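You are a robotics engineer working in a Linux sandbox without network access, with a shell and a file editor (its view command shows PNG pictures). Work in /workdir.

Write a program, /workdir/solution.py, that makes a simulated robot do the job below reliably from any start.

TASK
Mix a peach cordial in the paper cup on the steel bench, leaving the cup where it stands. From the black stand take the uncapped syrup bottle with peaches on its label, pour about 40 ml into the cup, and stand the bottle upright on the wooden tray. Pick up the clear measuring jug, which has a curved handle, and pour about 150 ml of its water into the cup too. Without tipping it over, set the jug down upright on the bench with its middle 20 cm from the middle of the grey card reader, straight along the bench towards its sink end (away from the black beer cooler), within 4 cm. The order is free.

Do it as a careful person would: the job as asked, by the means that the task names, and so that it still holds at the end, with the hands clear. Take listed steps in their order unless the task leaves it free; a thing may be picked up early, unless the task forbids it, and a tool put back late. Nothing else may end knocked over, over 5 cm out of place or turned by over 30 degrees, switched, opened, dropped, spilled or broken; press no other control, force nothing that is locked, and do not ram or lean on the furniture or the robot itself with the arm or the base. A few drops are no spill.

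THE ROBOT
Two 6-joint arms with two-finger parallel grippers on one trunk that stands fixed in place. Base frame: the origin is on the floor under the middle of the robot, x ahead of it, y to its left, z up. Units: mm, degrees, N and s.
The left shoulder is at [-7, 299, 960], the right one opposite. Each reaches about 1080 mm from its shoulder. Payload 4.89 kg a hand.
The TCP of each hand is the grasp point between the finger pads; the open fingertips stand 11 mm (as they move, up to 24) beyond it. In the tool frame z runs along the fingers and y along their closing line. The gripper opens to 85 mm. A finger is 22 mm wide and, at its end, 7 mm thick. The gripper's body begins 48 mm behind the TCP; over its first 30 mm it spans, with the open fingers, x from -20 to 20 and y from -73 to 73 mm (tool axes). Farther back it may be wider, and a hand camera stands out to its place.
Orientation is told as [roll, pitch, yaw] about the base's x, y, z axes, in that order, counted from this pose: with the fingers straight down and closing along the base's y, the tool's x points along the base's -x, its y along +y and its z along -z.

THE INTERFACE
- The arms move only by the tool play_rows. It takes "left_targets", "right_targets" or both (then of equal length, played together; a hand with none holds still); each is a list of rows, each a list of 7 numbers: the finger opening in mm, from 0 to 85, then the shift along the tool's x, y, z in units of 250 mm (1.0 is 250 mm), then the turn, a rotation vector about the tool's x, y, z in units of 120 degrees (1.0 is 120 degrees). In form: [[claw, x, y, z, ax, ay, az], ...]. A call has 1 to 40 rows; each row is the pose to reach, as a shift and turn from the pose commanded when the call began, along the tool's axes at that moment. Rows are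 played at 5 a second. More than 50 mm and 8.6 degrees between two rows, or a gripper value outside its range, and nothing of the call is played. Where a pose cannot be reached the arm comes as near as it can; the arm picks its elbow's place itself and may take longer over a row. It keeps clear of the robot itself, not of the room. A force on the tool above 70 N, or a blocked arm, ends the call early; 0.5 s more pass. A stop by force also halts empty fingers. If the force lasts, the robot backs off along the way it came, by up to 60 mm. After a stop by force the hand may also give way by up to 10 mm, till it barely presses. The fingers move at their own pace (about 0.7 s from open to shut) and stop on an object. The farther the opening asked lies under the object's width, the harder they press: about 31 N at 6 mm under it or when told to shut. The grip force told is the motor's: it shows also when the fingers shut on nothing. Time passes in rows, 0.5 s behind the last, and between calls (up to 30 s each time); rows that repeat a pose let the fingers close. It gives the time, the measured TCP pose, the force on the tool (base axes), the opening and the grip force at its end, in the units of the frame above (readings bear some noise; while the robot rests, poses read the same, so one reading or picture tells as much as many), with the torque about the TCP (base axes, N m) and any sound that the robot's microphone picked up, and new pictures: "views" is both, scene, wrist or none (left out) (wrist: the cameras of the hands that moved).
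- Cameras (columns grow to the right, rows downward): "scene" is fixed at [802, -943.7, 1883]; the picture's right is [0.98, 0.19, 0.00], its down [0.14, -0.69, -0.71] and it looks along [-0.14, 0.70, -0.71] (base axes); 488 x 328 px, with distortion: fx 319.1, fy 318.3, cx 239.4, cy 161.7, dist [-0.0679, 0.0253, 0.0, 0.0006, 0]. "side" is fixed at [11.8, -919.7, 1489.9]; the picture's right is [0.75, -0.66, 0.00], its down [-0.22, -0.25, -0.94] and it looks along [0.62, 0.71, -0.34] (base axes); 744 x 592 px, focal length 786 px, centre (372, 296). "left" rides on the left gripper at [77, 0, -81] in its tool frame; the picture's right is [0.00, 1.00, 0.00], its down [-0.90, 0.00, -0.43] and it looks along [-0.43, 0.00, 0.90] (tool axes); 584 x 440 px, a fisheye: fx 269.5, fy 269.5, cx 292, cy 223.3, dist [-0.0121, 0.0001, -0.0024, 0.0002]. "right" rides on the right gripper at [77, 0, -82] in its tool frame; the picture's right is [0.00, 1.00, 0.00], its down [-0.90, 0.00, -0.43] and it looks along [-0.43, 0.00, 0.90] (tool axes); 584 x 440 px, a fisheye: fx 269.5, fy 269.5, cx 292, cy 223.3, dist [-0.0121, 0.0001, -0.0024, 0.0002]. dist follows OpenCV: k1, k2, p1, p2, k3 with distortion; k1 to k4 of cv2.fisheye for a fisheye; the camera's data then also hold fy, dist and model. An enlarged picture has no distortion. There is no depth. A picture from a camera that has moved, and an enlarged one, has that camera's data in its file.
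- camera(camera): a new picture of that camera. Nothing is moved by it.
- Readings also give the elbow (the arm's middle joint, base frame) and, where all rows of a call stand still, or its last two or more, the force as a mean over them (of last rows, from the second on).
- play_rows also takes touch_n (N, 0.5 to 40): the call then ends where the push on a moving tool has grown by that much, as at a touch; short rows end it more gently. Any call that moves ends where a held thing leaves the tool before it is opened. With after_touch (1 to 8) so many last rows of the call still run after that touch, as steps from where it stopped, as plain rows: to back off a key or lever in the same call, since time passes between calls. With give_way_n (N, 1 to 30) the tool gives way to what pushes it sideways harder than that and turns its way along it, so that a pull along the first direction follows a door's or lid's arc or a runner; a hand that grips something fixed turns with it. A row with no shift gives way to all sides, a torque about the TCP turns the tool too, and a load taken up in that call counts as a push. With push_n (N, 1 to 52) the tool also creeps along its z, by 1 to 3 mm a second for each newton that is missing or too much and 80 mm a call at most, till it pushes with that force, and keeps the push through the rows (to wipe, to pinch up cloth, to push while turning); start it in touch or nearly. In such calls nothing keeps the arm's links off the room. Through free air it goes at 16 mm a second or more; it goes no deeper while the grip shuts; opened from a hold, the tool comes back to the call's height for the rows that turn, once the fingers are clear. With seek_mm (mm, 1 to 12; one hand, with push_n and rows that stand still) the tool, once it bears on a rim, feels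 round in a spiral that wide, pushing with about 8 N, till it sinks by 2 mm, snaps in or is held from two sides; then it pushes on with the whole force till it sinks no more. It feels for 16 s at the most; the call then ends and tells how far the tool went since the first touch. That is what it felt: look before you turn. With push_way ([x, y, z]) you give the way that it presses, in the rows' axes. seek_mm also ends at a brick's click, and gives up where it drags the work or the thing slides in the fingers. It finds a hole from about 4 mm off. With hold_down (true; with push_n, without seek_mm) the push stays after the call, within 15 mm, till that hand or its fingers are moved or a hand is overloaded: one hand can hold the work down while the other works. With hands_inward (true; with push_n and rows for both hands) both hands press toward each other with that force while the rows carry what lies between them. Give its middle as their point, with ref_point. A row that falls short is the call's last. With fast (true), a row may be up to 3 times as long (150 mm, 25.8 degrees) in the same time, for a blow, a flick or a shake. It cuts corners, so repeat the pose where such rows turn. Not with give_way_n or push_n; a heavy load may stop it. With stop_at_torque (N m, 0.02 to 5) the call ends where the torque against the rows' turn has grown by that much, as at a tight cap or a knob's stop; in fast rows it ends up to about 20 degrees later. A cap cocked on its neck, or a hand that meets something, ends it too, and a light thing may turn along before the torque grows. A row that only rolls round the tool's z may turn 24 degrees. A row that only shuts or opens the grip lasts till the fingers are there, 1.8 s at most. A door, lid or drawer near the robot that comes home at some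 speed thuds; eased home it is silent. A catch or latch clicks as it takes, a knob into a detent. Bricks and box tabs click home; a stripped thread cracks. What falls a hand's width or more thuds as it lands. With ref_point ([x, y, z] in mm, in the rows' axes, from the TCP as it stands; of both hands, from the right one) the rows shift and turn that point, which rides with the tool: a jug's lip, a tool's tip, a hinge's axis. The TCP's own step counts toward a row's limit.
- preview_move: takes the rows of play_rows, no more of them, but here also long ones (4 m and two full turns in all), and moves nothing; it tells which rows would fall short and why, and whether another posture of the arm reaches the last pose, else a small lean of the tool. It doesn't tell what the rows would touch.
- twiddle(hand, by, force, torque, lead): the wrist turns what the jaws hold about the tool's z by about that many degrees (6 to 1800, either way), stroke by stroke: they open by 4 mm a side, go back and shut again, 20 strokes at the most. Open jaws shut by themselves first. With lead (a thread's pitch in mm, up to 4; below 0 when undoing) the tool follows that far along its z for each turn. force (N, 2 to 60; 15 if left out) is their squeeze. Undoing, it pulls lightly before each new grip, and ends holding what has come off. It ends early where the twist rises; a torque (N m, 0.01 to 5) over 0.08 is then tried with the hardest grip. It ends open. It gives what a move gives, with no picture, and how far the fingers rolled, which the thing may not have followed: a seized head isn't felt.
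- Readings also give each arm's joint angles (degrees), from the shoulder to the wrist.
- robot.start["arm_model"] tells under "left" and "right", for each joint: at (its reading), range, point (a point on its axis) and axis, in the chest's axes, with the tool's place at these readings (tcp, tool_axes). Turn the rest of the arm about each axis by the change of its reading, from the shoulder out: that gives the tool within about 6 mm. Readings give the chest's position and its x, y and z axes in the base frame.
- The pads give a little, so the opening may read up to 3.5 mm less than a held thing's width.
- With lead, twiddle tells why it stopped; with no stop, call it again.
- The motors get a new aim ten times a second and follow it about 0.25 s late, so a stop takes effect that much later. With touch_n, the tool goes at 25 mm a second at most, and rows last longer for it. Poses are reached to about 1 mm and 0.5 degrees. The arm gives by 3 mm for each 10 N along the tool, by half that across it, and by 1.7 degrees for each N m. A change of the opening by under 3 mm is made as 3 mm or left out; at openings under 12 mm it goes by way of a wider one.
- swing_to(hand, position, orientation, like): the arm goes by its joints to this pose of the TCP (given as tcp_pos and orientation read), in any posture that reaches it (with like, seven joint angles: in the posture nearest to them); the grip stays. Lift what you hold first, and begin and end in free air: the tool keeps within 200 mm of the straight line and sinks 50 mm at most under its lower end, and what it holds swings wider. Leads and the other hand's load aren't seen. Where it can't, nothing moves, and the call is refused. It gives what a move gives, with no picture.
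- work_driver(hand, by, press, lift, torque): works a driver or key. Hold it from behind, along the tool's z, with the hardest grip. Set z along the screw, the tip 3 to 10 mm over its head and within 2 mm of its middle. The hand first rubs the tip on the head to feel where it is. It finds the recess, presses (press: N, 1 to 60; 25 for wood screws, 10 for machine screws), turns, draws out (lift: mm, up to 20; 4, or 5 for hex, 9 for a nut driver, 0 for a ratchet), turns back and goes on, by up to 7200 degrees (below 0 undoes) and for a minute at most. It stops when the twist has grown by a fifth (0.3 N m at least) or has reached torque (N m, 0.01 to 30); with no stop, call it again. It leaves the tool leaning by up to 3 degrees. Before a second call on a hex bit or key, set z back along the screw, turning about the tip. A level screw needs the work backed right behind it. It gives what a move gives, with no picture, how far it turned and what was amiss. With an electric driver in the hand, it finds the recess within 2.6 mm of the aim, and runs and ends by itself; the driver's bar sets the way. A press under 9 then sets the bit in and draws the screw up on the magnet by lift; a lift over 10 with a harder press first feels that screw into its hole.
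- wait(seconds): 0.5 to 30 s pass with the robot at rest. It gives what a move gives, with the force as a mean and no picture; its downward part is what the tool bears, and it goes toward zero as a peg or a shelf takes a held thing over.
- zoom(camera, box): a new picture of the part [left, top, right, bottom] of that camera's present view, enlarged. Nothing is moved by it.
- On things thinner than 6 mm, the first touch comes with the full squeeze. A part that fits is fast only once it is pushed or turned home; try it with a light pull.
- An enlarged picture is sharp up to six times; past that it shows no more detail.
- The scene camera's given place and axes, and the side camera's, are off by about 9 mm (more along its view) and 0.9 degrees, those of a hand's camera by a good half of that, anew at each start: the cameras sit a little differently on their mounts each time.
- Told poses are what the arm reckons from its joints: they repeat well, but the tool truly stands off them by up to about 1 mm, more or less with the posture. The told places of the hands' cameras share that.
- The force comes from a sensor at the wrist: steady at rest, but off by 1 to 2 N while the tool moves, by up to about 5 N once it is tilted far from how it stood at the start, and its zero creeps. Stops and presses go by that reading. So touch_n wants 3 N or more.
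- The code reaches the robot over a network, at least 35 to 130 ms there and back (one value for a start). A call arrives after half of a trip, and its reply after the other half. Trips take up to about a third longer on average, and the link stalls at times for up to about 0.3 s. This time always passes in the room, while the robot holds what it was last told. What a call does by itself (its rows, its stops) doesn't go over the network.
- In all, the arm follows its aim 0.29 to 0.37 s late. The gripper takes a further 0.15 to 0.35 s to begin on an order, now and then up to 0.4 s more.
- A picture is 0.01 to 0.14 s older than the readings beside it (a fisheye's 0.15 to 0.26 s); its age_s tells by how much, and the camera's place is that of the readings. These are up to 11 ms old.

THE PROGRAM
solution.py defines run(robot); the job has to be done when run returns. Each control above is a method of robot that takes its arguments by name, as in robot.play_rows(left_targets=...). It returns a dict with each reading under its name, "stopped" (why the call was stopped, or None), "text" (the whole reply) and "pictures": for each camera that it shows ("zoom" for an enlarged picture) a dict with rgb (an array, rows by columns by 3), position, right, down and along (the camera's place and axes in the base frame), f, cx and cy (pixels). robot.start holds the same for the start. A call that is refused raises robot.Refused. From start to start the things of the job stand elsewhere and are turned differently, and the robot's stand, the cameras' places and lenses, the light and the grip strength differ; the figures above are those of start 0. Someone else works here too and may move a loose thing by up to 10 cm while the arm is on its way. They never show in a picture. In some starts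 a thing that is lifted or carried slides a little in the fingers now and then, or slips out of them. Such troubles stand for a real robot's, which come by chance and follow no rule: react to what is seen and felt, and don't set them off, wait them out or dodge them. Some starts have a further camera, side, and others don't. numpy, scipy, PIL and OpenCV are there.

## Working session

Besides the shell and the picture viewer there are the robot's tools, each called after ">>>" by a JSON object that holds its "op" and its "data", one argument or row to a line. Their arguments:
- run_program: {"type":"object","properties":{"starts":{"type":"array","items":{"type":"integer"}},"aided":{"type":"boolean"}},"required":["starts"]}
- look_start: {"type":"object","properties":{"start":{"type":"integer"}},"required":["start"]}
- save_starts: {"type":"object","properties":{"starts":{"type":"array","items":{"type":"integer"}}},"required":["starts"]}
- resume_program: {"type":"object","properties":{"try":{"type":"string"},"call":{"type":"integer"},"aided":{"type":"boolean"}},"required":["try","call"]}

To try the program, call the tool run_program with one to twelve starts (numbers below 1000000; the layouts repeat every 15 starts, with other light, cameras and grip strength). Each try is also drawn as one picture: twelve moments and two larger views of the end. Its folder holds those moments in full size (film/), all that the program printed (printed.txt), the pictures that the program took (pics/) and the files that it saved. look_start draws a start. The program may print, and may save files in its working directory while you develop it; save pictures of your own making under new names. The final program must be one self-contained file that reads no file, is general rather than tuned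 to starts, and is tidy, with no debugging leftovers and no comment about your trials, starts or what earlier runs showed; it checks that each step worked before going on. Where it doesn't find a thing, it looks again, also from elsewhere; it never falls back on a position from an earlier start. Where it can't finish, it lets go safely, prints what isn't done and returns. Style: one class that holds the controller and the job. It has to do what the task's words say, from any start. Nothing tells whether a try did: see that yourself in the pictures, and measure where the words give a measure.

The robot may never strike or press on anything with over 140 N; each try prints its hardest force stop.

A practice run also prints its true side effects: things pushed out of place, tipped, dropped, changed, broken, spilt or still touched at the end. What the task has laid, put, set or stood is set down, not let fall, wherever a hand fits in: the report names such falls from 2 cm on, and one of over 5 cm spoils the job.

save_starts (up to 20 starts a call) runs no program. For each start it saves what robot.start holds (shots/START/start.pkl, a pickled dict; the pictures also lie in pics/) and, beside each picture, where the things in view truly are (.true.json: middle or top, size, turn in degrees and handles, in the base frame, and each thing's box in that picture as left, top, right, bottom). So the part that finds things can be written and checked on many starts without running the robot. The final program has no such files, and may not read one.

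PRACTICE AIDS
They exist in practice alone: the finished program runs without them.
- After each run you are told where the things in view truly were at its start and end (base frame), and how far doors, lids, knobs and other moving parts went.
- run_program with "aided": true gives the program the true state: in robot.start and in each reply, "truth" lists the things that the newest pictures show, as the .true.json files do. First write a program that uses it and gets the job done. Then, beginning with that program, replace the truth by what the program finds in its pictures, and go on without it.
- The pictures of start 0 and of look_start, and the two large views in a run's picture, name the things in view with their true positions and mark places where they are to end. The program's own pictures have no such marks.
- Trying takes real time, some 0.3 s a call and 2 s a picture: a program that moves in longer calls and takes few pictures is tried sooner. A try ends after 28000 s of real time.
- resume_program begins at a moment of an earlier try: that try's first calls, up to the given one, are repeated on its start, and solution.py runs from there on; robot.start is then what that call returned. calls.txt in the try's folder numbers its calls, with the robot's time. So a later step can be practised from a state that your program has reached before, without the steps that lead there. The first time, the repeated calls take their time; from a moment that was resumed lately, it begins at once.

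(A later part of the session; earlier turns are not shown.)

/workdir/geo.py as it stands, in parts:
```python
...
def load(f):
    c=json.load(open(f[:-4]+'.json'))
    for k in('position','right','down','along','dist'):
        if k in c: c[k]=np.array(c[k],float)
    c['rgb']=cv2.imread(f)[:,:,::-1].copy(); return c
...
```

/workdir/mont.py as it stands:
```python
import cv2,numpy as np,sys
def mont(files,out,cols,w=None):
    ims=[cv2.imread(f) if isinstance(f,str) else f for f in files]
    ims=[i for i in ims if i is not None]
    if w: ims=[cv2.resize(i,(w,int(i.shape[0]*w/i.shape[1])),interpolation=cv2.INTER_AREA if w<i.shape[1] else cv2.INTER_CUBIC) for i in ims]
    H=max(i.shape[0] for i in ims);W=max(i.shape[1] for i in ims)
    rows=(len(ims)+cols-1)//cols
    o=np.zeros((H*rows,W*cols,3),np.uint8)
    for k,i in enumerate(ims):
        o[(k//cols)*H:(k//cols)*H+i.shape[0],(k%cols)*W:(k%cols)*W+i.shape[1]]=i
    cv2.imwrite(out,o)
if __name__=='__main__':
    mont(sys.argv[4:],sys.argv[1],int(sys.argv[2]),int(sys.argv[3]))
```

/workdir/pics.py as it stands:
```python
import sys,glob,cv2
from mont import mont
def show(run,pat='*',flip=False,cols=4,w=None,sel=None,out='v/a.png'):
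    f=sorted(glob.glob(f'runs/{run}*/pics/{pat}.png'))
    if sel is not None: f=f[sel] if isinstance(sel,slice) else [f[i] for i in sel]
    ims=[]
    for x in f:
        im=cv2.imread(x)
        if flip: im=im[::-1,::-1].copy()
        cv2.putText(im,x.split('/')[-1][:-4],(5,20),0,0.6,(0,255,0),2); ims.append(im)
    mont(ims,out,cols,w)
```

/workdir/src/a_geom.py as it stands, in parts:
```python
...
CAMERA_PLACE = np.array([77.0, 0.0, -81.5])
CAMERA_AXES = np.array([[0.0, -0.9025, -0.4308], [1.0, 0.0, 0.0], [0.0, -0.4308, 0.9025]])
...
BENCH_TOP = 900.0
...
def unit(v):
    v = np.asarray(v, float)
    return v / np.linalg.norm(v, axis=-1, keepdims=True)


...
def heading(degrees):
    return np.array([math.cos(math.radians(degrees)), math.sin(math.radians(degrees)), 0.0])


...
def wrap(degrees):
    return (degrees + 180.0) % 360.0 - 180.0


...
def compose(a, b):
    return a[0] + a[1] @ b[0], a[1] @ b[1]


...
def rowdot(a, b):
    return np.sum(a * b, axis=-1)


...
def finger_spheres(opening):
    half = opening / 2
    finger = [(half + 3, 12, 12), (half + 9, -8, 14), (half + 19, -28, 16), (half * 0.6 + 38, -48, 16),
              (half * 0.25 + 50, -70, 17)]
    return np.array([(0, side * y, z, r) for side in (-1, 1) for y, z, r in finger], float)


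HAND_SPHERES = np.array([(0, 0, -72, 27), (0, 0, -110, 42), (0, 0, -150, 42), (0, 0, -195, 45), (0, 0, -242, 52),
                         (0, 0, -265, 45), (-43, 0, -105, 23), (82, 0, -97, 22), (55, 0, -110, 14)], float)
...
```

>>> {"op": "run_program", "data": {
  "starts": [3,4,6,7,8,9,10,13],
  "aided": true
}}

```text
start 3: the program ran to its end; ended at 41 s after 28 calls; force stops 0; side effects: none; picture: runs/011_start3/film.png
truly, at the start (base frame, mm): peach syrup bottle middle [766.0, 431.0, 1058.0], turned -48.0 degrees; paper cup middle [552.0, 240.0, 956.0], turned -124.0 degrees; serving tray top [987.0, -404.0, 909.0], turned 94.0 degrees; measuring jug middle [568.0, -338.0, 972.0], turned 87.0 degrees; steel work bench top [770.0, -460.0, 900.0], turned -90.0 degrees; chilled water tap handle middle [553.0, 598.0, 1339.0], turned to 0.0 degrees (shut 0.0, open 48.0); water flow lever middle [585.0, 563.0, 1274.0], turned to 80.0 degrees (shut 0.0, open 90.0); beer tap handle middle [553.0, 683.0, 1345.0], turned to 0.0 degrees (shut 0.0, open 48.0); faceted tumbler middle [546.0, 601.0, 1021.0], turned -80.0 degrees; paper towel middle [569.0, 638.0, 971.0], its own corners [[496.0, 775.0, 973.0], [496.0, 519.0, 947.0], [642.0, 512.0, 950.0], [642.0, 775.0, 974.0]], 96% lying open; wooden sign holder middle [304.0, 932.0, 1228.0], turned -30.0 degrees; card reader enter key middle [604.0, -67.0, 925.0], slid to -0.0 (shut 0.0, open 2.0); card reader nine key middle [621.0, -67.0, 928.0], slid to -0.0 (shut 0.0, open 2.0); card reader zero key middle [604.0, -51.0, 925.0], slid to -0.0 (shut 0.0, open 2.0); ham sandwich sign middle [306.0, 938.0, 1289.0], turned -30.0 degrees; card reader eight key middle [621.0, -51.0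, 928.0], slid to -0.0 (shut 0.0, open 2.0)
truly, at the end (base frame, mm): peach syrup bottle middle [766.0, 431.0, 1058.0], turned -48.0 degrees; paper cup middle [552.0, 240.0, 956.0], turned -124.0 degrees; serving tray top [987.0, -404.0, 909.0], turned 94.0 degrees; measuring jug middle [568.0, -338.0, 972.0], turned 87.0 degrees; steel work bench top [770.0, -460.0, 900.0], turned -90.0 degrees; water flow lever middle [585.0, 563.0, 1274.0], turned to 80.0 degrees (shut 0.0, open 90.0); chilled water tap handle middle [553.0, 598.0, 1339.0], turned to 0.0 degrees (shut 0.0, open 48.0)
truly, parts that move: chilled water tap handle turns from 0 (shut) to 48 (open) degrees: 0 at the start, 0 to 0 on the way, 0 at the end; water flow lever turns from 0 (shut) to 90 (open) degrees: 80 at the start, 80 to 80 on the way, 80 at the end; beer tap handle turns from 0 (shut) to 48 (open) degrees: 0 at the start, 0 to 0 on the way, 0 at the end; card reader enter key slides from 0 (shut) to 2 (open) mm: -0 at the start, -0 to -0 on the way, -0 at the end; card reader nine key slides from 0 (shut) to 2 (open) mm: -0 at the start, -0 to -0 on the way, -0 at the end; card reader zero key slides from 0 (shut) to 2 (open) mm: -0 at the start, -0 to -0 on the way, -0 at the end; card reader eight key slides from 0 (shut) to 2 (open) mm: -0 at the start, -0 to -0 on the way, -0 at the end; card reader six key slides from 0 (shut) to 2 (open) mm: -0 at the start, -0 to -0 on the way, -0 at the end

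start 4: the program ran to its end; ended at 40 s after 28 calls; force stops 0; side effects: none; picture: runs/011_start4/film.png
truly, at the start (base frame, mm): peach syrup bottle middle [766.0, 381.0, 1058.0], turned -48.0 degrees; paper cup middle [701.0, 148.0, 956.0], turned -7.0 degrees; serving tray top [960.0, -475.0, 909.0], turned -90.0 degrees; measuring jug middle [617.0, -321.0, 972.0], turned 94.0 degrees; steel work bench top [770.0, -510.0, 900.0], turned -90.0 degrees; chilled water tap handle middle [553.0, 548.0, 1339.0], turned to 0.0 degrees (shut 0.0, open 48.0); beer tap handle middle [553.0, 633.0, 1345.0], turned to 0.0 degrees (shut 0.0, open 48.0); water flow lever middle [586.0, 513.0, 1274.0], turned to 80.0 degrees (shut 0.0, open 90.0); faceted tumbler middle [546.0, 551.0, 1021.0], turned -80.0 degrees; wooden sign holder middle [304.0, 882.0, 1228.0], turned -30.0 degrees; paper towel middle [569.0, 588.0, 971.0], its own corners [[496.0, 725.0, 973.0], [496.0, 469.0, 947.0], [642.0, 462.0, 950.0], [642.0, 725.0, 974.0]], 96% lying open; ham sandwich sign middle [306.0, 888.0, 1289.0], turned -30.0 degrees; wooden sign holder middle [158.0, 893.0, 1228.0], turned -20.0 degrees; pan bagna sign middle [159.0, 897.0, 1271.0], turned -20.0 degrees; tall beer glass middle [688.0, 401.0, 979.0], turned 75.0 degrees
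truly, at the end (base frame, mm): peach syrup bottle middle [766.0, 381.0, 1058.0], turned -48.0 degrees; paper cup middle [701.0, 148.0, 956.0], turned -7.0 degrees; serving tray top [960.0, -475.0, 909.0], turned -90.0 degrees; measuring jug middle [617.0, -321.0, 972.0], turned 94.0 degrees; steel work bench top [770.0, -510.0, 900.0], turned -90.0 degrees; chilled water tap handle middle [553.0, 548.0, 1339.0], turned to 0.0 degrees (shut 0.0, open 48.0); water flow lever middle [586.0, 513.0, 1274.0], turned to 80.0 degrees (shut 0.0, open 90.0)
truly, parts that move: chilled water tap handle turns from 0 (shut) to 48 (open) degrees: 0 at the start, 0 to 0 on the way, 0 at the end; beer tap handle turns from 0 (shut) to 48 (open) degrees: 0 at the start, 0 to 0 on the way, 0 at the end; water flow lever turns from 0 (shut) to 90 (open) degrees: 80 at the start, 80 to 80 on the way, 80 at the end

start 6: the program ran to its end; ended at 38 s after 28 calls; force stops 0; side effects: none; picture: runs/011_start6/film.png
truly, at the start (base frame, mm): peach syrup bottle middle [766.0, 331.0, 1058.0], turned -48.0 degrees; paper cup middle [538.0, 152.0, 956.0], turned 81.0 degrees; serving tray top [917.0, -541.0, 909.0], turned -170.0 degrees; measuring jug middle [554.0, -199.0, 972.0], turned -120.0 degrees; steel work bench top [770.0, -560.0, 900.0], turned -90.0 degrees; beer tap handle middle [553.0, 583.0, 1345.0], turned to 0.0 degrees (shut 0.0, open 48.0); chilled water tap handle middle [553.0, 498.0, 1339.0], turned to 0.0 degrees (shut 0.0, open 48.0); water flow lever middle [586.0, 463.0, 1274.0], turned to 80.0 degrees (shut 0.0, open 90.0); faceted tumbler middle [546.0, 501.0, 1021.0], turned -80.0 degrees; ham sandwich sign middle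 [306.0, 838.0, 1289.0], turned -30.0 degrees; paper towel middle [569.0, 538.0, 971.0], its own corners [[496.0, 675.0, 973.0], [496.0, 419.0, 947.0], [642.0, 412.0, 950.0], [642.0, 675.0, 974.0]], 96% lying open; shallow steel pan middle [385.0, 985.0, 1233.0], turned -92.0 degrees; tall beer glass middle [688.0, 351.0, 979.0], turned 75.0 degrees; braided drain hose middle [434.0, 654.0, 807.0]
truly, at the end (base frame, mm): peach syrup bottle middle [766.0, 331.0, 1058.0], turned -48.0 degrees; paper cup middle [538.0, 152.0, 956.0], turned 81.0 degrees; serving tray top [917.0, -541.0, 909.0], turned -170.0 degrees; measuring jug middle [554.0, -199.0, 972.0], turned -120.0 degrees; steel work bench top [770.0, -560.0, 900.0], turned -90.0 degrees; chilled water tap handle middle [553.0, 498.0, 1339.0], turned to 0.0 degrees (shut 0.0, open 48.0); water flow lever middle [586.0, 463.0, 1274.0], turned to 80.0 degrees (shut 0.0, open 90.0); beer flow lever middle [586.0, 548.0, 1274.0], turned to 80.0 degrees (shut 0.0, open 90.0); beer tap handle middle [553.0, 583.0, 1345.0], turned to 0.0 degrees (shut 0.0, open 48.0)
truly, parts that move: beer tap handle turns from 0 (shut) to 48 (open) degrees: 0 at the start, 0 to 0 on the way, 0 at the end; chilled water tap handle turns from 0 (shut) to 48 (open) degrees: 0 at the start, 0 to 0 on the way, 0 at the end; water flow lever turns from 0 (shut) to 90 (open) degrees: 80 at the start, 80 to 80 on the way, 80 at the end; card reader cancel key slides from 0 (shut) to 2 (open) mm: -0 at the start, -0 to -0 on the way, -0 at the end; card reader zero key slides from 0 (shut) to 2 (open) mm: -0 at the start, -0 to -0 on the way, -0 at the end; card reader seven key slides from 0 (shut) to 2 (open) mm: -0 at the start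, -0 to -0 on the way, -0 at the end; card reader enter key slides from 0 (shut) to 2 (open) mm: -0 at the start, -0 to -0 on the way, -0 at the end; card reader eight key slides from 0 (shut) to 2 (open) mm: -0 at the start, -0 to -0 on the way, -0 at the end

start 7: the program ran to its end; ended at 38 s after 28 calls; force stops 0; side effects: none; picture: runs/011_start7/film.png
truly, at the start (base frame, mm): peach syrup bottle middle [766.0, 331.0, 1058.0], turned -48.0 degrees; paper cup middle [531.0, 121.0, 956.0], turned -44.0 degrees; serving tray top [960.0, -525.0, 909.0], turned -90.0 degrees; measuring jug middle [590.0, -496.0, 972.0], turned -174.0 degrees; steel work bench top [770.0, -560.0, 900.0], turned -90.0 degrees
truly, at the end (base frame, mm): peach syrup bottle middle [766.0, 331.0, 1058.0], turned -48.0 degrees; paper cup middle [531.0, 121.0, 956.0], turned -44.0 degrees; serving tray top [960.0, -525.0, 909.0], turned -90.0 degrees; measuring jug middle [590.0, -496.0, 972.0], turned -174.0 degrees; steel work bench top [770.0, -560.0, 900.0], turned -90.0 degrees; chilled water tap handle middle [553.0, 498.0, 1339.0], turned to 0.0 degrees (shut 0.0, open 48.0); water flow lever middle [586.0, 463.0, 1274.0], turned to 80.0 degrees (shut 0.0, open 90.0); beer tap handle middle [553.0, 583.0, 1345.0], turned to 0.0 degrees (shut 0.0, open 48.0)
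truly, parts that move: chilled water tap handle turns from 0 (shut) to 48 (open) degrees: 0 at the start, 0 to 0 on the way, 0 at the end; water flow lever turns from 0 (shut) to 90 (open) degrees: 80 at the start, 80 to 80 on the way, 80 at the end; beer tap handle turns from 0 (shut) to 48 (open) degrees: 0 at the start, 0 to 0 on the way, 0 at the end

start 8: the program ran to its end; ended at 39 s after 28 calls; force stops 0; side effects: none; picture: runs/011_start8/film.png
truly, at the start (base frame, mm): peach syrup bottle middle [716.0, 381.0, 1058.0], turned -48.0 degrees; paper cup middle [433.0, -50.0, 956.0], turned -25.0 degrees; serving tray top [925.0, -469.0, 909.0], turned 87.0 degrees; measuring jug middle [603.0, -463.0, 972.0], turned 95.0 degrees; steel work bench top [720.0, -510.0, 900.0], turned -90.0 degrees; card reader enter key middle [531.0, 154.0, 925.0], slid to -0.0 (shut 0.0, open 2.0); card reader nine key middle [548.0, 154.0, 928.0], slid to -0.0 (shut 0.0, open 2.0); card reader zero key middle [531.0, 171.0, 925.0], slid to -0.0 (shut 0.0, open 2.0); card reader eight key middle [548.0, 171.0, 928.0], slid to -0.0 (shut 0.0, open 2.0); card reader six key middle [564.0, 154.0, 931.0], slid to -0.0 (shut 0.0, open 2.0); card reader cancel key middle [531.0, 187.0, 925.0], slid to -0.0 (shut 0.0, open 2.0); card reader five key middle [564.0, 171.0, 931.0], slid to -0.0 (shut 0.0, open 2.0); card reader seven key middle [548.0, 187.0, 928.0], slid to -0.0 (shut 0.0, open 2.0); card reader three key middle [580.0, 154.0, 934.0], slid to -0.0 (shut 0.0, open 2.0); card reader four key middle [564.0, 187.0, 931.0], slid to -0.0 (shut 0.0, open 2.0); card reader two key middle [580.0, 171.0, 934.0], slid to -0.0 (shut 0.0,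 open 2.0)
truly, at the end (base frame, mm): peach syrup bottle middle [716.0, 381.0, 1058.0], turned -48.0 degrees; paper cup middle [433.0, -50.0, 956.0], turned -25.0 degrees; serving tray top [925.0, -469.0, 909.0], turned 87.0 degrees; measuring jug middle [603.0, -463.0, 972.0], turned 95.0 degrees; steel work bench top [720.0, -510.0, 900.0], turned -90.0 degrees; water flow lever middle [536.0, 513.0, 1274.0], turned to 80.0 degrees (shut 0.0, open 90.0); chilled water tap handle middle [503.0, 548.0, 1339.0], turned to 0.0 degrees (shut 0.0, open 48.0); beer tap handle middle [503.0, 633.0, 1345.0], turned to 0.0 degrees (shut 0.0, open 48.0)
truly, parts that move: card reader enter key slides from 0 (shut) to 2 (open) mm: -0 at the start, -0 to -0 on the way, -0 at the end; card reader nine key slides from 0 (shut) to 2 (open) mm: -0 at the start, -0 to -0 on the way, -0 at the end; card reader zero key slides from 0 (shut) to 2 (open) mm: -0 at the start, -0 to -0 on the way, -0 at the end; card reader eight key slides from 0 (shut) to 2 (open) mm: -0 at the start, -0 to -0 on the way, -0 at the end; card reader six key slides from 0 (shut) to 2 (open) mm: -0 at the start, -0 to -0 on the way, -0 at the end; card reader cancel key slides from 0 (shut) to 2 (open) mm: -0 at the start, -0 to -0 on the way, -0 at the end; card reader five key slides from 0 (shut) to 2 (open) mm: -0 at the start, -0 to -0 on the way, -0 at the end; card reader seven key slides from 0 (shut) to 2 (open) mm: -0 at the start, -0 to -0 on the way, -0 at the end

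start 9: the program ran to its end; ended at 37 s after 28 calls; force stops 0; side effects: none; picture: runs/011_start9/film.png
truly, at the start (base frame, mm): peach syrup bottle middle [766.0, 381.0, 1058.0], turned -48.0 degrees; paper cup middle [568.0, 183.0, 956.0], turned 113.0 degrees; serving tray top [934.0, -456.0, 909.0], turned -11.0 degrees; measuring jug middle [624.0, -334.0, 972.0], turned -82.0 degrees; steel work bench top [770.0, -510.0, 900.0], turned -90.0 degrees; water flow lever middle [585.0, 513.0, 1274.0], turned to 80.0 degrees (shut 0.0, open 90.0); chilled water tap handle middle [553.0, 548.0, 1339.0], turned to 0.0 degrees (shut 0.0, open 48.0)
truly, at the end (base frame, mm): peach syrup bottle middle [766.0, 381.0, 1058.0], turned -48.0 degrees; paper cup middle [568.0, 183.0, 956.0], turned 113.0 degrees; serving tray top [934.0, -456.0, 909.0], turned -11.0 degrees; measuring jug middle [624.0, -334.0, 972.0], turned -82.0 degrees; steel work bench top [770.0, -510.0, 900.0], turned -90.0 degrees; chilled water tap handle middle [553.0, 548.0, 1339.0], turned to 0.0 degrees (shut 0.0, open 48.0); water flow lever middle [585.0, 513.0, 1274.0], turned to 80.0 degrees (shut 0.0, open 90.0)
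truly, parts that move: water flow lever turns from 0 (shut) to 90 (open) degrees: 80 at the start, 80 to 80 on the way, 80 at the end; chilled water tap handle turns from 0 (shut) to 48 (open) degrees: 0 at the start, 0 to 0 on the way, 0 at the end; card reader enter key slides from 0 (shut) to 2 (open) mm: -0 at the start, -0 to -0 on the way, -0 at the end; card reader cancel key slides from 0 (shut) to 2 (open) mm: -0 at the start, -0 to -0 on the way, -0 at the end; card reader zero key slides from 0 (shut) to 2 (open) mm: -0 at the start, -0 to -0 on the way, -0 at the end; card reader seven key slides from 0 (shut) to 2 (open) mm: -0 at the start, -0 to -0 on the way, -0 at the end; card reader eight key slides from 0 (shut) to 2 (open) mm: -0 at the start, -0 to -0 on the way, -0 at the end; card reader nine key slides from 0 (shut) to 2 (open) mm: -0 at the start, -0 to -0 on the way, -0 at the end

start 10: the program ran to its end; ended at 38 s after 28 calls; force stops 0; side effects: none; picture: runs/011_start10/film.png
truly, at the start (base frame, mm): peach syrup bottle middle [616.0, 431.0, 1058.0], turned -48.0 degrees; paper cup middle [373.0, 69.0, 956.0], turned -82.0 degrees; serving tray top [813.0, -360.0, 909.0], turned -91.0 degrees; measuring jug middle [539.0, -344.0, 972.0], turned 98.0 degrees; steel work bench top [620.0, -460.0, 900.0], turned -90.0 degrees; card reader zero key middle [606.0, 145.0, 925.0], slid to -0.0 (shut 0.0, open 2.0); card reader cancel key middle [606.0, 161.0, 925.0], slid to -0.0 (shut 0.0, open 2.0); card reader enter key middle [606.0, 128.0, 925.0], slid to -0.0 (shut 0.0, open 2.0); card reader eight key middle [623.0, 145.0, 928.0], slid to -0.0 (shut 0.0, open 2.0); card reader seven key middle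 [623.0, 161.0, 928.0], slid to -0.0 (shut 0.0, open 2.0); card reader nine key middle [623.0, 128.0, 928.0], slid to -0.0 (shut 0.0, open 2.0); card reader five key middle [639.0, 145.0, 931.0], slid to -0.0 (shut 0.0, open 2.0); card reader four key middle [639.0, 161.0, 931.0], slid to -0.0 (shut 0.0, open 2.0); card reader six key middle [639.0, 128.0, 931.0], slid to -0.0 (shut 0.0, open 2.0); card reader two key middle [655.0, 145.0, 934.0], slid to -0.0 (shut 0.0, open 2.0); card reader one key middle [655.0, 161.0, 934.0], slid to -0.0 (shut 0.0, open 2.0)
truly, at the end (base frame, mm): peach syrup bottle middle [616.0, 431.0, 1058.0], turned -48.0 degrees; paper cup middle [373.0, 69.0, 956.0], turned -82.0 degrees; serving tray top [813.0, -360.0, 909.0], turned -91.0 degrees; measuring jug middle [539.0, -344.0, 972.0], turned 98.0 degrees; steel work bench top [620.0, -460.0, 900.0], turned -90.0 degrees; water flow lever middle [435.0, 563.0, 1274.0], turned to 80.0 degrees (shut 0.0, open 90.0); chilled water tap handle middle [403.0, 598.0, 1339.0], turned to 0.0 degrees (shut 0.0, open 48.0); beer tap handle middle [403.0, 683.0, 1345.0], turned to 0.0 degrees (shut 0.0, open 48.0)
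truly, parts that move: card reader zero key slides from 0 (shut) to 2 (open) mm: -0 at the start, -0 to -0 on the way, -0 at the end; card reader cancel key slides from 0 (shut) to 2 (open) mm: -0 at the start, -0 to -0 on the way, -0 at the end; card reader enter key slides from 0 (shut) to 2 (open) mm: -0 at the start, -0 to -0 on the way, -0 at the end; card reader eight key slides from 0 (shut) to 2 (open) mm: -0 at the start, -0 to -0 on the way, -0 at the end; card reader seven key slides from 0 (shut) to 2 (open) mm: -0 at the start, -0 to -0 on the way, -0 at the end; card reader nine key slides from 0 (shut) to 2 (open) mm: -0 at the start, -0 to -0 on the way, -0 at the end; card reader five key slides from 0 (shut) to 2 (open) mm: -0 at the start, -0 to -0 on the way, -0 at the end; card reader four key slides from 0 (shut) to 2 (open) mm: -0 at the start, -0 to -0 on the way, -0 at the end

start 13: the program ran to its end; ended at 37 s after 28 calls; force stops 0; side effects: none; picture: runs/011_start13/film.png
truly, at the start (base frame, mm): peach syrup bottle middle [766.0, 431.0, 1058.0], turned -48.0 degrees; paper cup middle [595.0, 246.0, 956.0], turned 157.0 degrees; serving tray top [926.0, -366.0, 909.0], turned 96.0 degrees; measuring jug middle [642.0, -260.0, 972.0], turned -89.0 degrees; steel work bench top [770.0, -460.0, 900.0], turned -90.0 degrees
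truly, at the end (base frame, mm): peach syrup bottle middle [766.0, 431.0, 1058.0], turned -48.0 degrees; paper cup middle [595.0, 246.0, 956.0], turned 157.0 degrees; serving tray top [926.0, -366.0, 909.0], turned 96.0 degrees; measuring jug middle [642.0, -260.0, 972.0], turned -89.0 degrees; steel work bench top [770.0, -460.0, 900.0], turned -90.0 degrees; water flow lever middle [585.0, 563.0, 1274.0], turned to 80.0 degrees (shut 0.0, open 90.0); chilled water tap handle middle [553.0, 598.0, 1339.0], turned to 0.0 degrees (shut 0.0, open 48.0)
truly, parts that move: water flow lever turns from 0 (shut) to 90 (open) degrees: 80 at the start, 80 to 80 on the way, 80 at the end; chilled water tap handle turns from 0 (shut) to 48 (open) degrees: 0 at the start, 0 to 0 on the way, 0 at the end
```

```bash
cd /workdir; python - <<'E'
from pics import show
show('011_start9','0*_[lr]*',flip=True,cols=5,w=384)
E
```

```text
(no output)
```

View /workdir/v/a.png

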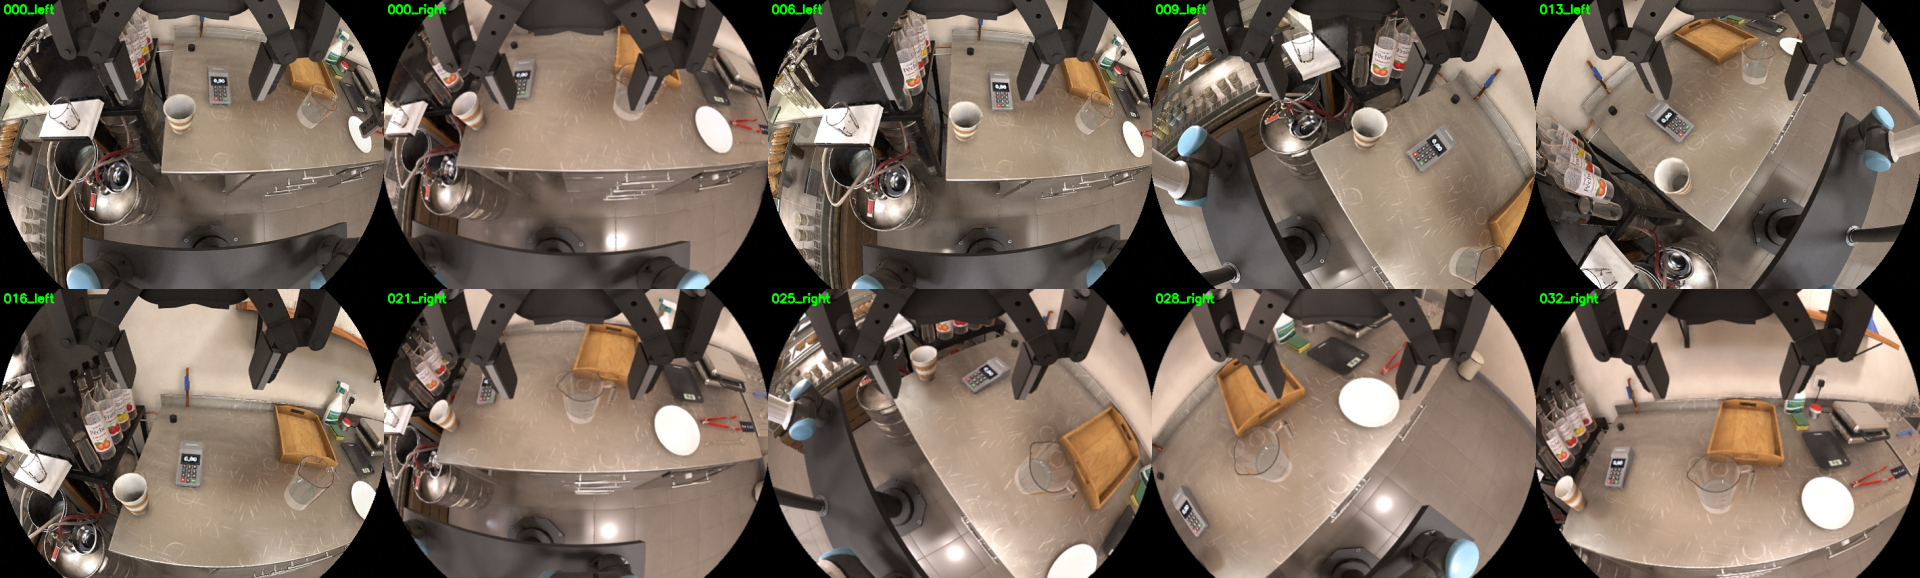

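```bash
cd /workdir; cat > src/b_view.py <<'E'


class View:
    """A picture of a hand's camera with its geometry."""

    def __init__(self, hand, picture, opening=85.0):
        self.hand = hand
        self.rgb = np.asarray(picture["rgb"])
        self.told = (np.array(picture["position"], float),
                     np.column_stack([picture["right"], picture["down"], picture["along"]]).astype(float))
        self.place, self.axes = self.told
        self.focal = np.array([picture["f"], picture.get("fy", picture["f"])], float)
        self.centre = np.array([picture["cx"], picture["cy"]], float) - 0.5
        self.fisheye = np.array(picture["dist"], float) if picture.get("model") == "fisheye" else None
        rows, columns = self.rgb.shape[:2]
        grid = np.stack(np.meshgrid(np.arange(0, columns, 4) + 1.5, np.arange(0, rows, 4) + 1.5), -1)
        rays = self.own_rays(grid)
        fingers = np.vstack([finger_spheres(opening), HAND_SPHERES[:1]])
        centres = (fingers[:, :3] - CAMERA_PLACE) @ CAMERA_AXES
        hidden = (np.linalg.norm(np.cross(rays[:, :, None], centres), axis=-1) < fingers[:, 3] + 2).any(axis=-1)
        hidden |= rays[..., 2] < math.cos(math.radians(59))
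        self.clear = cv2.resize(np.uint8(~hidden), (columns, rows), interpolation=cv2.INTER_NEAREST)
        self.clear[[0, 1, -2, -1]] = self.clear[:, [0, 1, -2, -1]] = 0

    def corrected(self, error):
        """The camera's true pose, given its mount's error: a shift and a turn in its own axes."""
        return compose(self.told, (error[:3], Rotation.from_rotvec(error[3:], degrees=True).as_matrix()))

    def bent(self, angle):
        return 1 + sum(k * angle ** (2 * i + 2) for i, k in enumerate(self.fisheye))

    def own_rays(self, pixels):
        flat = (pixels - self.centre) / self.focal
        if self.fisheye is None:
            return unit(np.concatenate([flat, np.ones_like(flat[..., :1])], -1))
        seen = angle = np.linalg.norm(flat, axis=-1, keepdims=True) + 1e-9
        for _ in range(5):
            angle = seen / self.bent(angle)
        return np.concatenate([flat / seen * np.sin(angle), np.cos(angle)], -1)

    def pixels(self, points):
        own = (points - self.place) @ self.axes
        if self.fisheye is None:
            return own[..., :2] / np.maximum(own[..., 2:], 1e-3) * self.focal + self.centre
        aside = np.linalg.norm(own[..., :2], axis=-1, keepdims=True) + 1e-9
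        angle = np.minimum(np.arctan2(aside, own[..., 2:]), 1.5)
        return own[..., :2] / aside * angle * self.bent(angle) * self.focal + self.centre

    def on_level(self, pixels, z):
        """Where the rays through the pixels meet the level z."""
        rays = self.own_rays(pixels) @ self.axes.T
        return self.place + rays * (z - self.place[2]) / rays[..., 2:]

    def sample(self, points, image=None):
        """The picture's values at a grid of points, and where these are in sight."""
        at = np.clip(self.pixels(points), -1e4, 1e4).astype(np.float32)
        values = cv2.remap(np.float32(self.rgb if image is None else image), at, None, cv2.INTER_LINEAR,
                           borderMode=cv2.BORDER_REPLICATE)
        return values, cv2.remap(self.clear, at, None, cv2.INTER_NEAREST) > 0


def mount_errors(views):
    """How each hand's camera sits off its told pose, from marks that several views share."""
    sift = cv2.SIFT_create(1500, contrastThreshold=0.015)
    marks = []
    for view in views:
        points, looks = sift.detectAndCompute(cv2.cvtColor(view.rgb, cv2.COLOR_RGB2GRAY),
                                              cv2.erode(view.clear, np.ones((9, 9), np.uint8)))
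        marks.append((view.own_rays(np.array([point.pt for point in points]) - 0.25), looks))
    pairs = []
    for a, b in itertools.combinations(range(len(views)), 2):
        matches = cv2.BFMatcher().knnMatch(marks[a][1], marks[b][1], k=2)
        good = np.array([(m.queryIdx, m.trainIdx) for m, next_best in matches if m.distance < 0.75 * next_best.distance])
        if len(good) and np.linalg.norm(views[a].place - views[b].place) > 40:
            pairs.append((a, b, marks[a][0][good[:, 0]], marks[b][0][good[:, 1]]))
    spread = np.tile([3.5, 3.5, 3.5, 0.4, 0.4, 0.4], 2)

    def misses(errors):
        """For each pair of rays, the angle by which they miss each other and the height where they come nearest."""
        poses = [view.corrected(errors[:6] if view.hand == "left" else errors[6:]) for view in views]
        angles, heights = [], []
        for a, b, from_a, from_b in pairs:
            p, q, between = from_a @ poses[a][1].T, from_b @ poses[b][1].T, poses[b][0] - poses[a][0]
            across = np.cross(p, q)
            size = np.sqrt(np.sum(np.cross(between, p) ** 2 + np.cross(between, q) ** 2, axis=1))
            angles.append(np.degrees(across @ between / size))
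            far = rowdot(np.cross(between, q), across) / rowdot(across, across)
            heights.append((poses[a][0][2] + far * p[:, 2] - BENCH_TOP) / np.abs(far) * np.linalg.norm(across, axis=1))
        return np.concatenate(angles), np.degrees(np.concatenate(heights))

    errors = np.zeros(12)
    for scale in (0.8, 0.3, 0.15, 0.1):
        angles, heights = misses(errors)
        near = np.abs(angles) < 4 * scale
        on_bench = near & (np.abs(heights) < 2 * scale) & (scale < 0.2)

        def residuals(errors):
            angles, heights = misses(errors)
            found = np.r_[angles[near], heights[on_bench] / 1.5] / scale
            return np.r_[np.sign(found) * np.sqrt(np.log1p(found ** 2)), errors / spread]

        errors = least_squares(residuals, errors, x_scale=spread, diff_step=None, max_nfev=25).x
    print(len(near), near.sum(), on_bench.sum(), np.median(np.abs(angles[near])))
    return {"left": errors[:6], "right": errors[6:]}
E
cat > dev.py <<'E'
import glob,json,cv2,numpy as np,importlib,subprocess,sys,pickle,os
np.set_printoptions(precision=1,suppress=True,linewidth=200)
def build(*parts):
    src=''.join(open('src/'+p).read() for p in parts)
    open('_dev.py','w').write(src); import _dev; return _dev
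def pic(f):
    c=json.load(open(f[:-4]+'.json')); c['rgb']=cv2.imread(f)[:,:,::-1].copy(); return c
def views(M,run,pat='*_[lr]*',hand=None,opening=85):
    return [M.View(hand or ('left' if 'left' in f else 'right'),pic(f),opening) for f in sorted(glob.glob(f'runs/{run}/pics/{pat}.png'))]
def grid(x0,x1,y0,y1,z,st):
    X,Y=np.meshgrid(np.arange(x0,x1,st),np.arange(y0,y1,st),indexing='ij'); return np.stack([X,Y,np.full_like(X,z)],-1).astype(float)
def save(f,im): cv2.imwrite(f,np.clip(im,0,255).astype(np.uint8)[...,::-1] if im.ndim==3 else np.clip(im,0,255).astype(np.uint8))
S8=[3,4,6,7,8,9,10,13]
def calibrated(M,s):
    V=views(M,f'011_start{s}'); f=f'v/cal{s}.pkl'
    if not os.path.exists(f): pickle.dump(M.mount_errors(V),open(f,'wb'))
    E=pickle.load(open(f,'rb'))
    for v in V: v.place,v.axes=v.corrected(E[v.hand])
    return V
E
cat > t2.py <<'E'
from dev import *
import time
M=build('a_geom.py','b_view.py')
for s in S8:
    V=views(M,f'011_start{s}'); t=time.time(); E=M.mount_errors(V); pickle.dump(E,open(f'v/cal{s}.pkl','wb'))
    print(s,np.round(E['left'],2).tolist(),np.round(E['right'],2).tolist(),round(time.time()-t,1))
v=V[2]; save('v/a.png',v.rgb*(0.5+0.5*v.clear[...,None])+[0,0,60]*(1-v.clear[...,None]))
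E
python t2.py
```

```text
2164 1152 454 0.05332572254006418
3 [-1.62, 4.9, -3.02, -0.38, 0.13, 0.06] [1.96, -1.67, 5.84, -0.44, 0.47, 0.53] 3.0
1848 984 395 0.051987849076566825
4 [4.28, 1.45, 6.82, 0.15, -0.24, 0.3] [1.64, 4.95, 4.79, 0.27, -0.04, 0.05] 2.7
2069 1120 540 0.04915064730045561
6 [1.9, 0.89, 2.87, -0.11, -0.32, 0.16] [1.86, -2.14, 1.5, -0.03, 0.16, -0.04] 3.0
2116 1142 431 0.0529703128539085
7 [-2.48, 1.66, 6.88, -0.42, 0.19, 0.35] [1.55, 0.87, -5.08, 0.19, -0.3, -0.31] 2.9
2280 1329 561 0.056409425662356336
8 [1.83, -3.52, -3.97, 0.14, -0.54, 0.27] [1.46, 0.44, -2.92, 0.64, 0.08, 0.57] 3.0
2287 1215 524 0.054897724686274185
9 [1.55, -7.2, -5.72, 0.34, -0.36, -0.26] [-2.3, -1.19, -9.11, -0.09, 0.12, -0.73] 3.2
2314 1478 579 0.04512072159194218
10 [3.0, -0.34, -3.44, -0.44, 0.08, -0.09] [-0.88, 3.92, 0.35, 0.23, -0.34, 0.09] 3.0
2462 1509 550 0.05248015640439789
13 [-3.3, 3.24, 1.33, 0.17, -0.35, 0.47] [4.7, -0.94, 7.07, 0.15, 0.7, -0.05] 2.7
```

View /workdir/v/a.png

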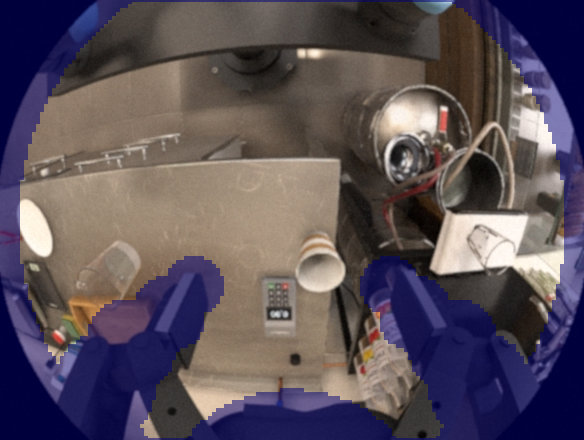

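```bash
cd /workdir; sed -i 's/fingers = np.vstack(\[finger_spheres(opening), HAND_SPHERES\[:1\]\])/knuckles = [(12, side * (opening \/ 4 + 14), -50, 21) for side in (-1, 1)]\n        fingers = np.vstack([finger_spheres(opening), knuckles, HAND_SPHERES[:1]])/' src/b_view.py; cat > t2.py <<'E'
from dev import *
M=build('a_geom.py','b_view.py')
z=M.View('left',pic('runs/010_start0/pics/153_zoom.png')); f=M.View('left',pic('runs/010_start0/pics/154_left.png'))
G=grid(660,760,70,170,1012,0.25)
a=z.sample(G)[0].mean(-1); b=f.sample(G)[0].mean(-1); a=cv2.GaussianBlur(a,(0,0),2)
print(cv2.phaseCorrelate(a,b,cv2.createHanningWindow(a.shape[::-1],cv2.CV_32F)))
w=np.eye(2,3,dtype=np.float32); print(cv2.findTransformECC(a,b,w,cv2.MOTION_TRANSLATION)[1][:,2]*0.25)
ims=[]
for s in (4,6,10,13):
    V=calibrated(M,s); G=grid(150,1250,-850,550,900,3.)
    P=[v.sample(G) for v in V]; A=np.array([np.where(m[...,None],p,np.nan) for p,m in P])
    ims.append(np.nan_to_num(np.nanmedian(A,0))[::-1,::-1])
save('v/a.png',np.hstack(ims))
E
python t2.py 2>&1 | grep -v -i warn
```

```text
((3.109704166605354, 0.21669872900130827), 0.2214086498260498)
[0.1 0.4]
```

View /workdir/v/a.png

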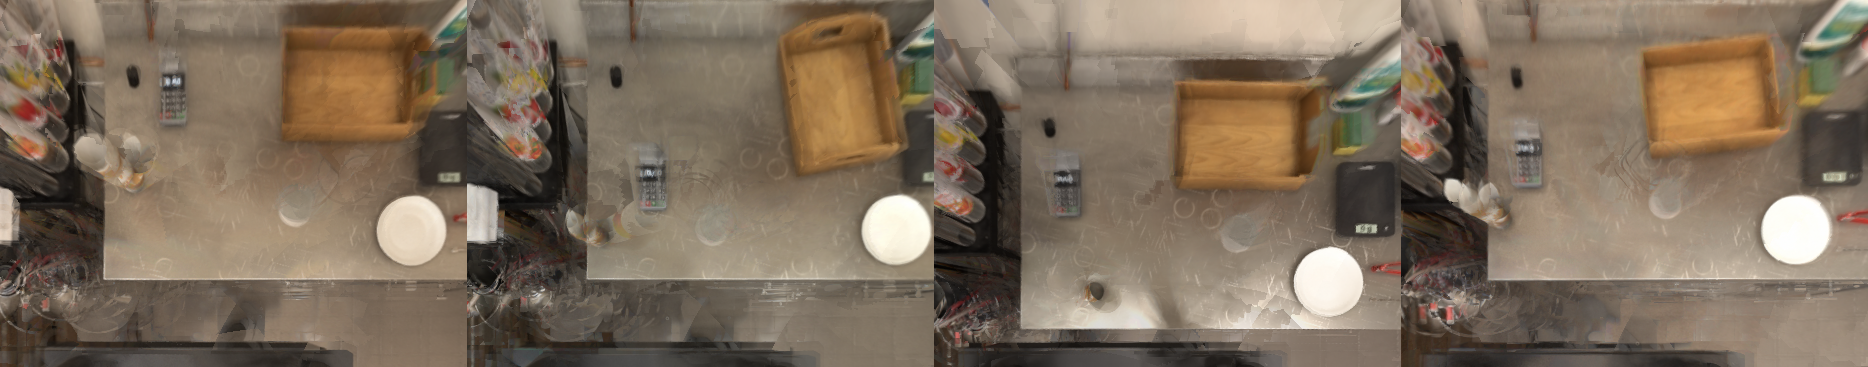

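```bash
cd /workdir; cat > t2.py <<'E'
from dev import *
M=build('a_geom.py','b_view.py')
def cmp(zf,ff):
    z=M.View('left',pic(zf)); f=M.View('left',pic(ff))
    if np.abs(z.place-f.place).max()>0.2: return
    h=0.8*292/z.focal[0]; u=np.linspace(-h,h,400); X,Y=np.meshgrid(u,u); c=z.own_rays(np.array([292.,292.])); c=c/c[2]
    G=z.place+np.stack([X+c[0],Y+c[1],X*0+1],-1)@z.axes.T*1000
    a=z.sample(G)[0].mean(-1); b=f.sample(G)[0].mean(-1); px=2*h/399*269.5; a=cv2.GaussianBlur(a,(0,0),0.7/px)
    print(zf[-24:],round(z.focal[0]),z.centre,np.round(cv2.findTransformECC(a,b,np.eye(2,3,dtype=np.float32),cv2.MOTION_TRANSLATION)[1][:,2]*px,2).tolist())
for d in glob.glob('runs/0[01][0-9]_start0/pics'):
    for zf in sorted(glob.glob(d+'/*_zoom.png')):
        n=int(zf.split('/')[-1][:3])
        for ff in glob.glob(d+f'/{n+1:03d}_[lr]*.png')+glob.glob(d+f'/{n-1:03d}_[lr]*.png'):
            try: cmp(zf,ff)
            except Exception as e: pass
E
python t2.py 2>&1 | head -24
cat > t3.py <<'E'
from dev import *
M=build('a_geom.py','b_view.py')
v=M.View('right',pic('runs/003_start0/pics/029_zoom.png'))
print(v.place)
c=np.array([576.5,-213,1045.])
for it in range(3):
    ang=np.arange(0,360,3.); r=np.arange(45,85,0.1)
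    D=np.array([M.heading(a) for a in ang]); I=cv2.GaussianBlur(v.sample(c+D[:,None]*r[:,None])[0].mean(-1),(0,1),6)
    R=r[I.argmin(1)]; m=np.abs(M.wrap(ang-184))>60
    x=np.linalg.lstsq(np.c_[D[m,:2],np.ones(m.sum())],R[m],rcond=None)[0]; c[:2]+=x[:2]
print(c,x); print(np.c_[M.wrap(ang-184),R][40:83].T)
E
python t3.py
```

```text
start0/pics/005_zoom.png 710 [291.3 292.2] [-0.28, 0.81]
start0/pics/013_zoom.png 406 [291.3 292.1] [-0.22, -0.44]
start0/pics/017_zoom.png 406 [291.3 292.1] [-0.49, -0.19]
start0/pics/020_zoom.png 710 [291.3 292.2] [-0.61, -0.39]
start0/pics/025_zoom.png 710 [291.3 292.2] [-0.03, 0.05]
start0/pics/029_zoom.png 710 [291.3 292.2] [-0.22, -0.35]
start0/pics/032_zoom.png 710 [291.3 292.2] [0.19, 0.16]
start0/pics/036_zoom.png 406 [291.3 292.1] [-0.37, -0.08]
start0/pics/153_zoom.png 1266 [291.3 292.9] [-0.1, -0.36]
[ 588.9 -210.  1330.6]
[ 587.1 -208.6 1045. ] [ 1.4  0.5 58.8]
[[-64.  -61.  -58.  -55.  -52.  -49.  -46.  -43.  -40.  -37.  -34.  -31.  -28.  -25.  -22.  -19.  -16.  -13.  -10.   -7.   -4.   -1.    2.    5.    8.   11.   14.   17.   20.   23.   26.   29.
   32.   35.   38.   41.   44.   47.   50.   53.   56.   59.   62. ]
 [ 59.8  60.1  60.5  60.9  61.3  61.6  61.9  62.3  62.7  63.   63.4  63.8  64.3  65.   65.9  67.1  68.7  70.6  72.8  74.9  76.6  77.8  78.   77.4  76.   74.1  71.9  70.3  68.9  67.7  66.9  66.4
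   65.9  65.6  65.5  65.2  64.9  64.6  64.4  64.   63.8  63.5  63.2]]
```

```bash
cd /workdir; cat > t3.py <<'E'
from dev import *
from scipy.optimize import least_squares
M=build('a_geom.py','b_view.py')
v=M.View('right',pic('runs/003_start0/pics/029_zoom.png'))
c=v.on_level(np.array([292.,258.]),1045); print(c)
for it,w in enumerate((8,4,3)):
    ang=np.arange(0,360,2.); r=np.arange(45,85,0.1)
    D=np.array([M.heading(a) for a in ang]); I=cv2.GaussianBlur(v.sample(c+D[:,None]*r[:,None])[0].mean(-1),(0,1),5)
    J=np.log(I); rid=np.roll(J,22,1)+np.roll(J,-22,1)-2*J; rid[:,:22]=rid[:,-22:]=0
    R=r[rid.argmax(1)]; m=np.abs(M.wrap(ang-184))>70
    x=least_squares(lambda x:np.c_[D[m,:2],np.ones(m.sum())]@x-R[m],[0,0,59],loss='cauchy',f_scale=0.5).x; c[:2]+=x[:2]
print(c,x); a=M.wrap(ang-184); k=np.abs(a)<80
f=lambda p,a:p[0]+p[1]*np.exp(-np.abs((a-p[2])/p[3])**p[4])
o=least_squares(lambda p:f(p,a)-R,[59,14,0,15,2],loss='cauchy',f_scale=0.3); print(np.round(o.x,2).tolist(),np.round(o.fun[k],1)[::2]); print(R[k][::2])
E
python t3.py
```

```text
[ 577.1 -211.6 1045. ]
[ 578.2 -211.4 1045. ] [-0.  -0.  58.6]
[58.51, 11.95, -0.49, 17.03, 2.0] [ 0.   0.   0.   0.   0.   0.   0.1  0.2  0.2  0.2  0.2  0.2  0.1  0.1 -0.1 -0.1 -0.   0.1  0.1 -0.   0.   0.  -0.   0.1 -0.  -0.1 -0.  -0.   0.   0.2  0.1  0.2  0.2  0.2  0.2  0.2  0.1  0.1  0.1
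  0. ]
[58.5 58.5 58.5 58.5 58.5 58.5 58.4 58.3 58.3 58.3 58.4 58.6 59.  59.7 61.  62.8 64.9 67.2 69.2 70.4 70.2 68.8 66.7 64.2 62.2 60.7 59.6 59.  58.7 58.4 58.4 58.3 58.3 58.3 58.3 58.3 58.4 58.4 58.4
 58.5]
```

```bash
cd /workdir; cat > t3.py <<'E'
from dev import *
M=build('a_geom.py','b_view.py')
ims=[]
def face(v,xy,z0,z1,hw,st):
    d=M.unit((np.array([*xy,0])-v.place)*[1,1,0]); n=np.cross(d,M.UP)
    U,Z=np.meshgrid(np.arange(-hw,hw,st),np.arange(z1,z0,-st))
    return v.sample(np.array([*xy,900.])+U[...,None]*n+Z[...,None]*M.UP)[0]
for f in ('005_zoom','006_zoom','010_zoom','013_zoom'):
    v=M.View('left',pic(f'runs/003_start0/pics/{f}.png')); print(v.place); ims.append(face(v,(766,381),-10,340,60,0.5))
V=calibrated(M,9)
for i in (2,3,5): print(V[i].place); ims.append(face(V[i],(766,381),-10,340,60,0.5))
save('v/a.png',np.hstack(ims))
E
python t3.py
```

```text
[ 449.    99.4 1149.7]
[ 448.9   99.4 1149.7]
[ 701.2  -19.7 1128.5]
[ 479.7   99.8 1449.8]
[ 295.3  201.5 1412.4]
[ 396.7   15.6 1382.4]
[ 358.1   10.5 1378.7]
```

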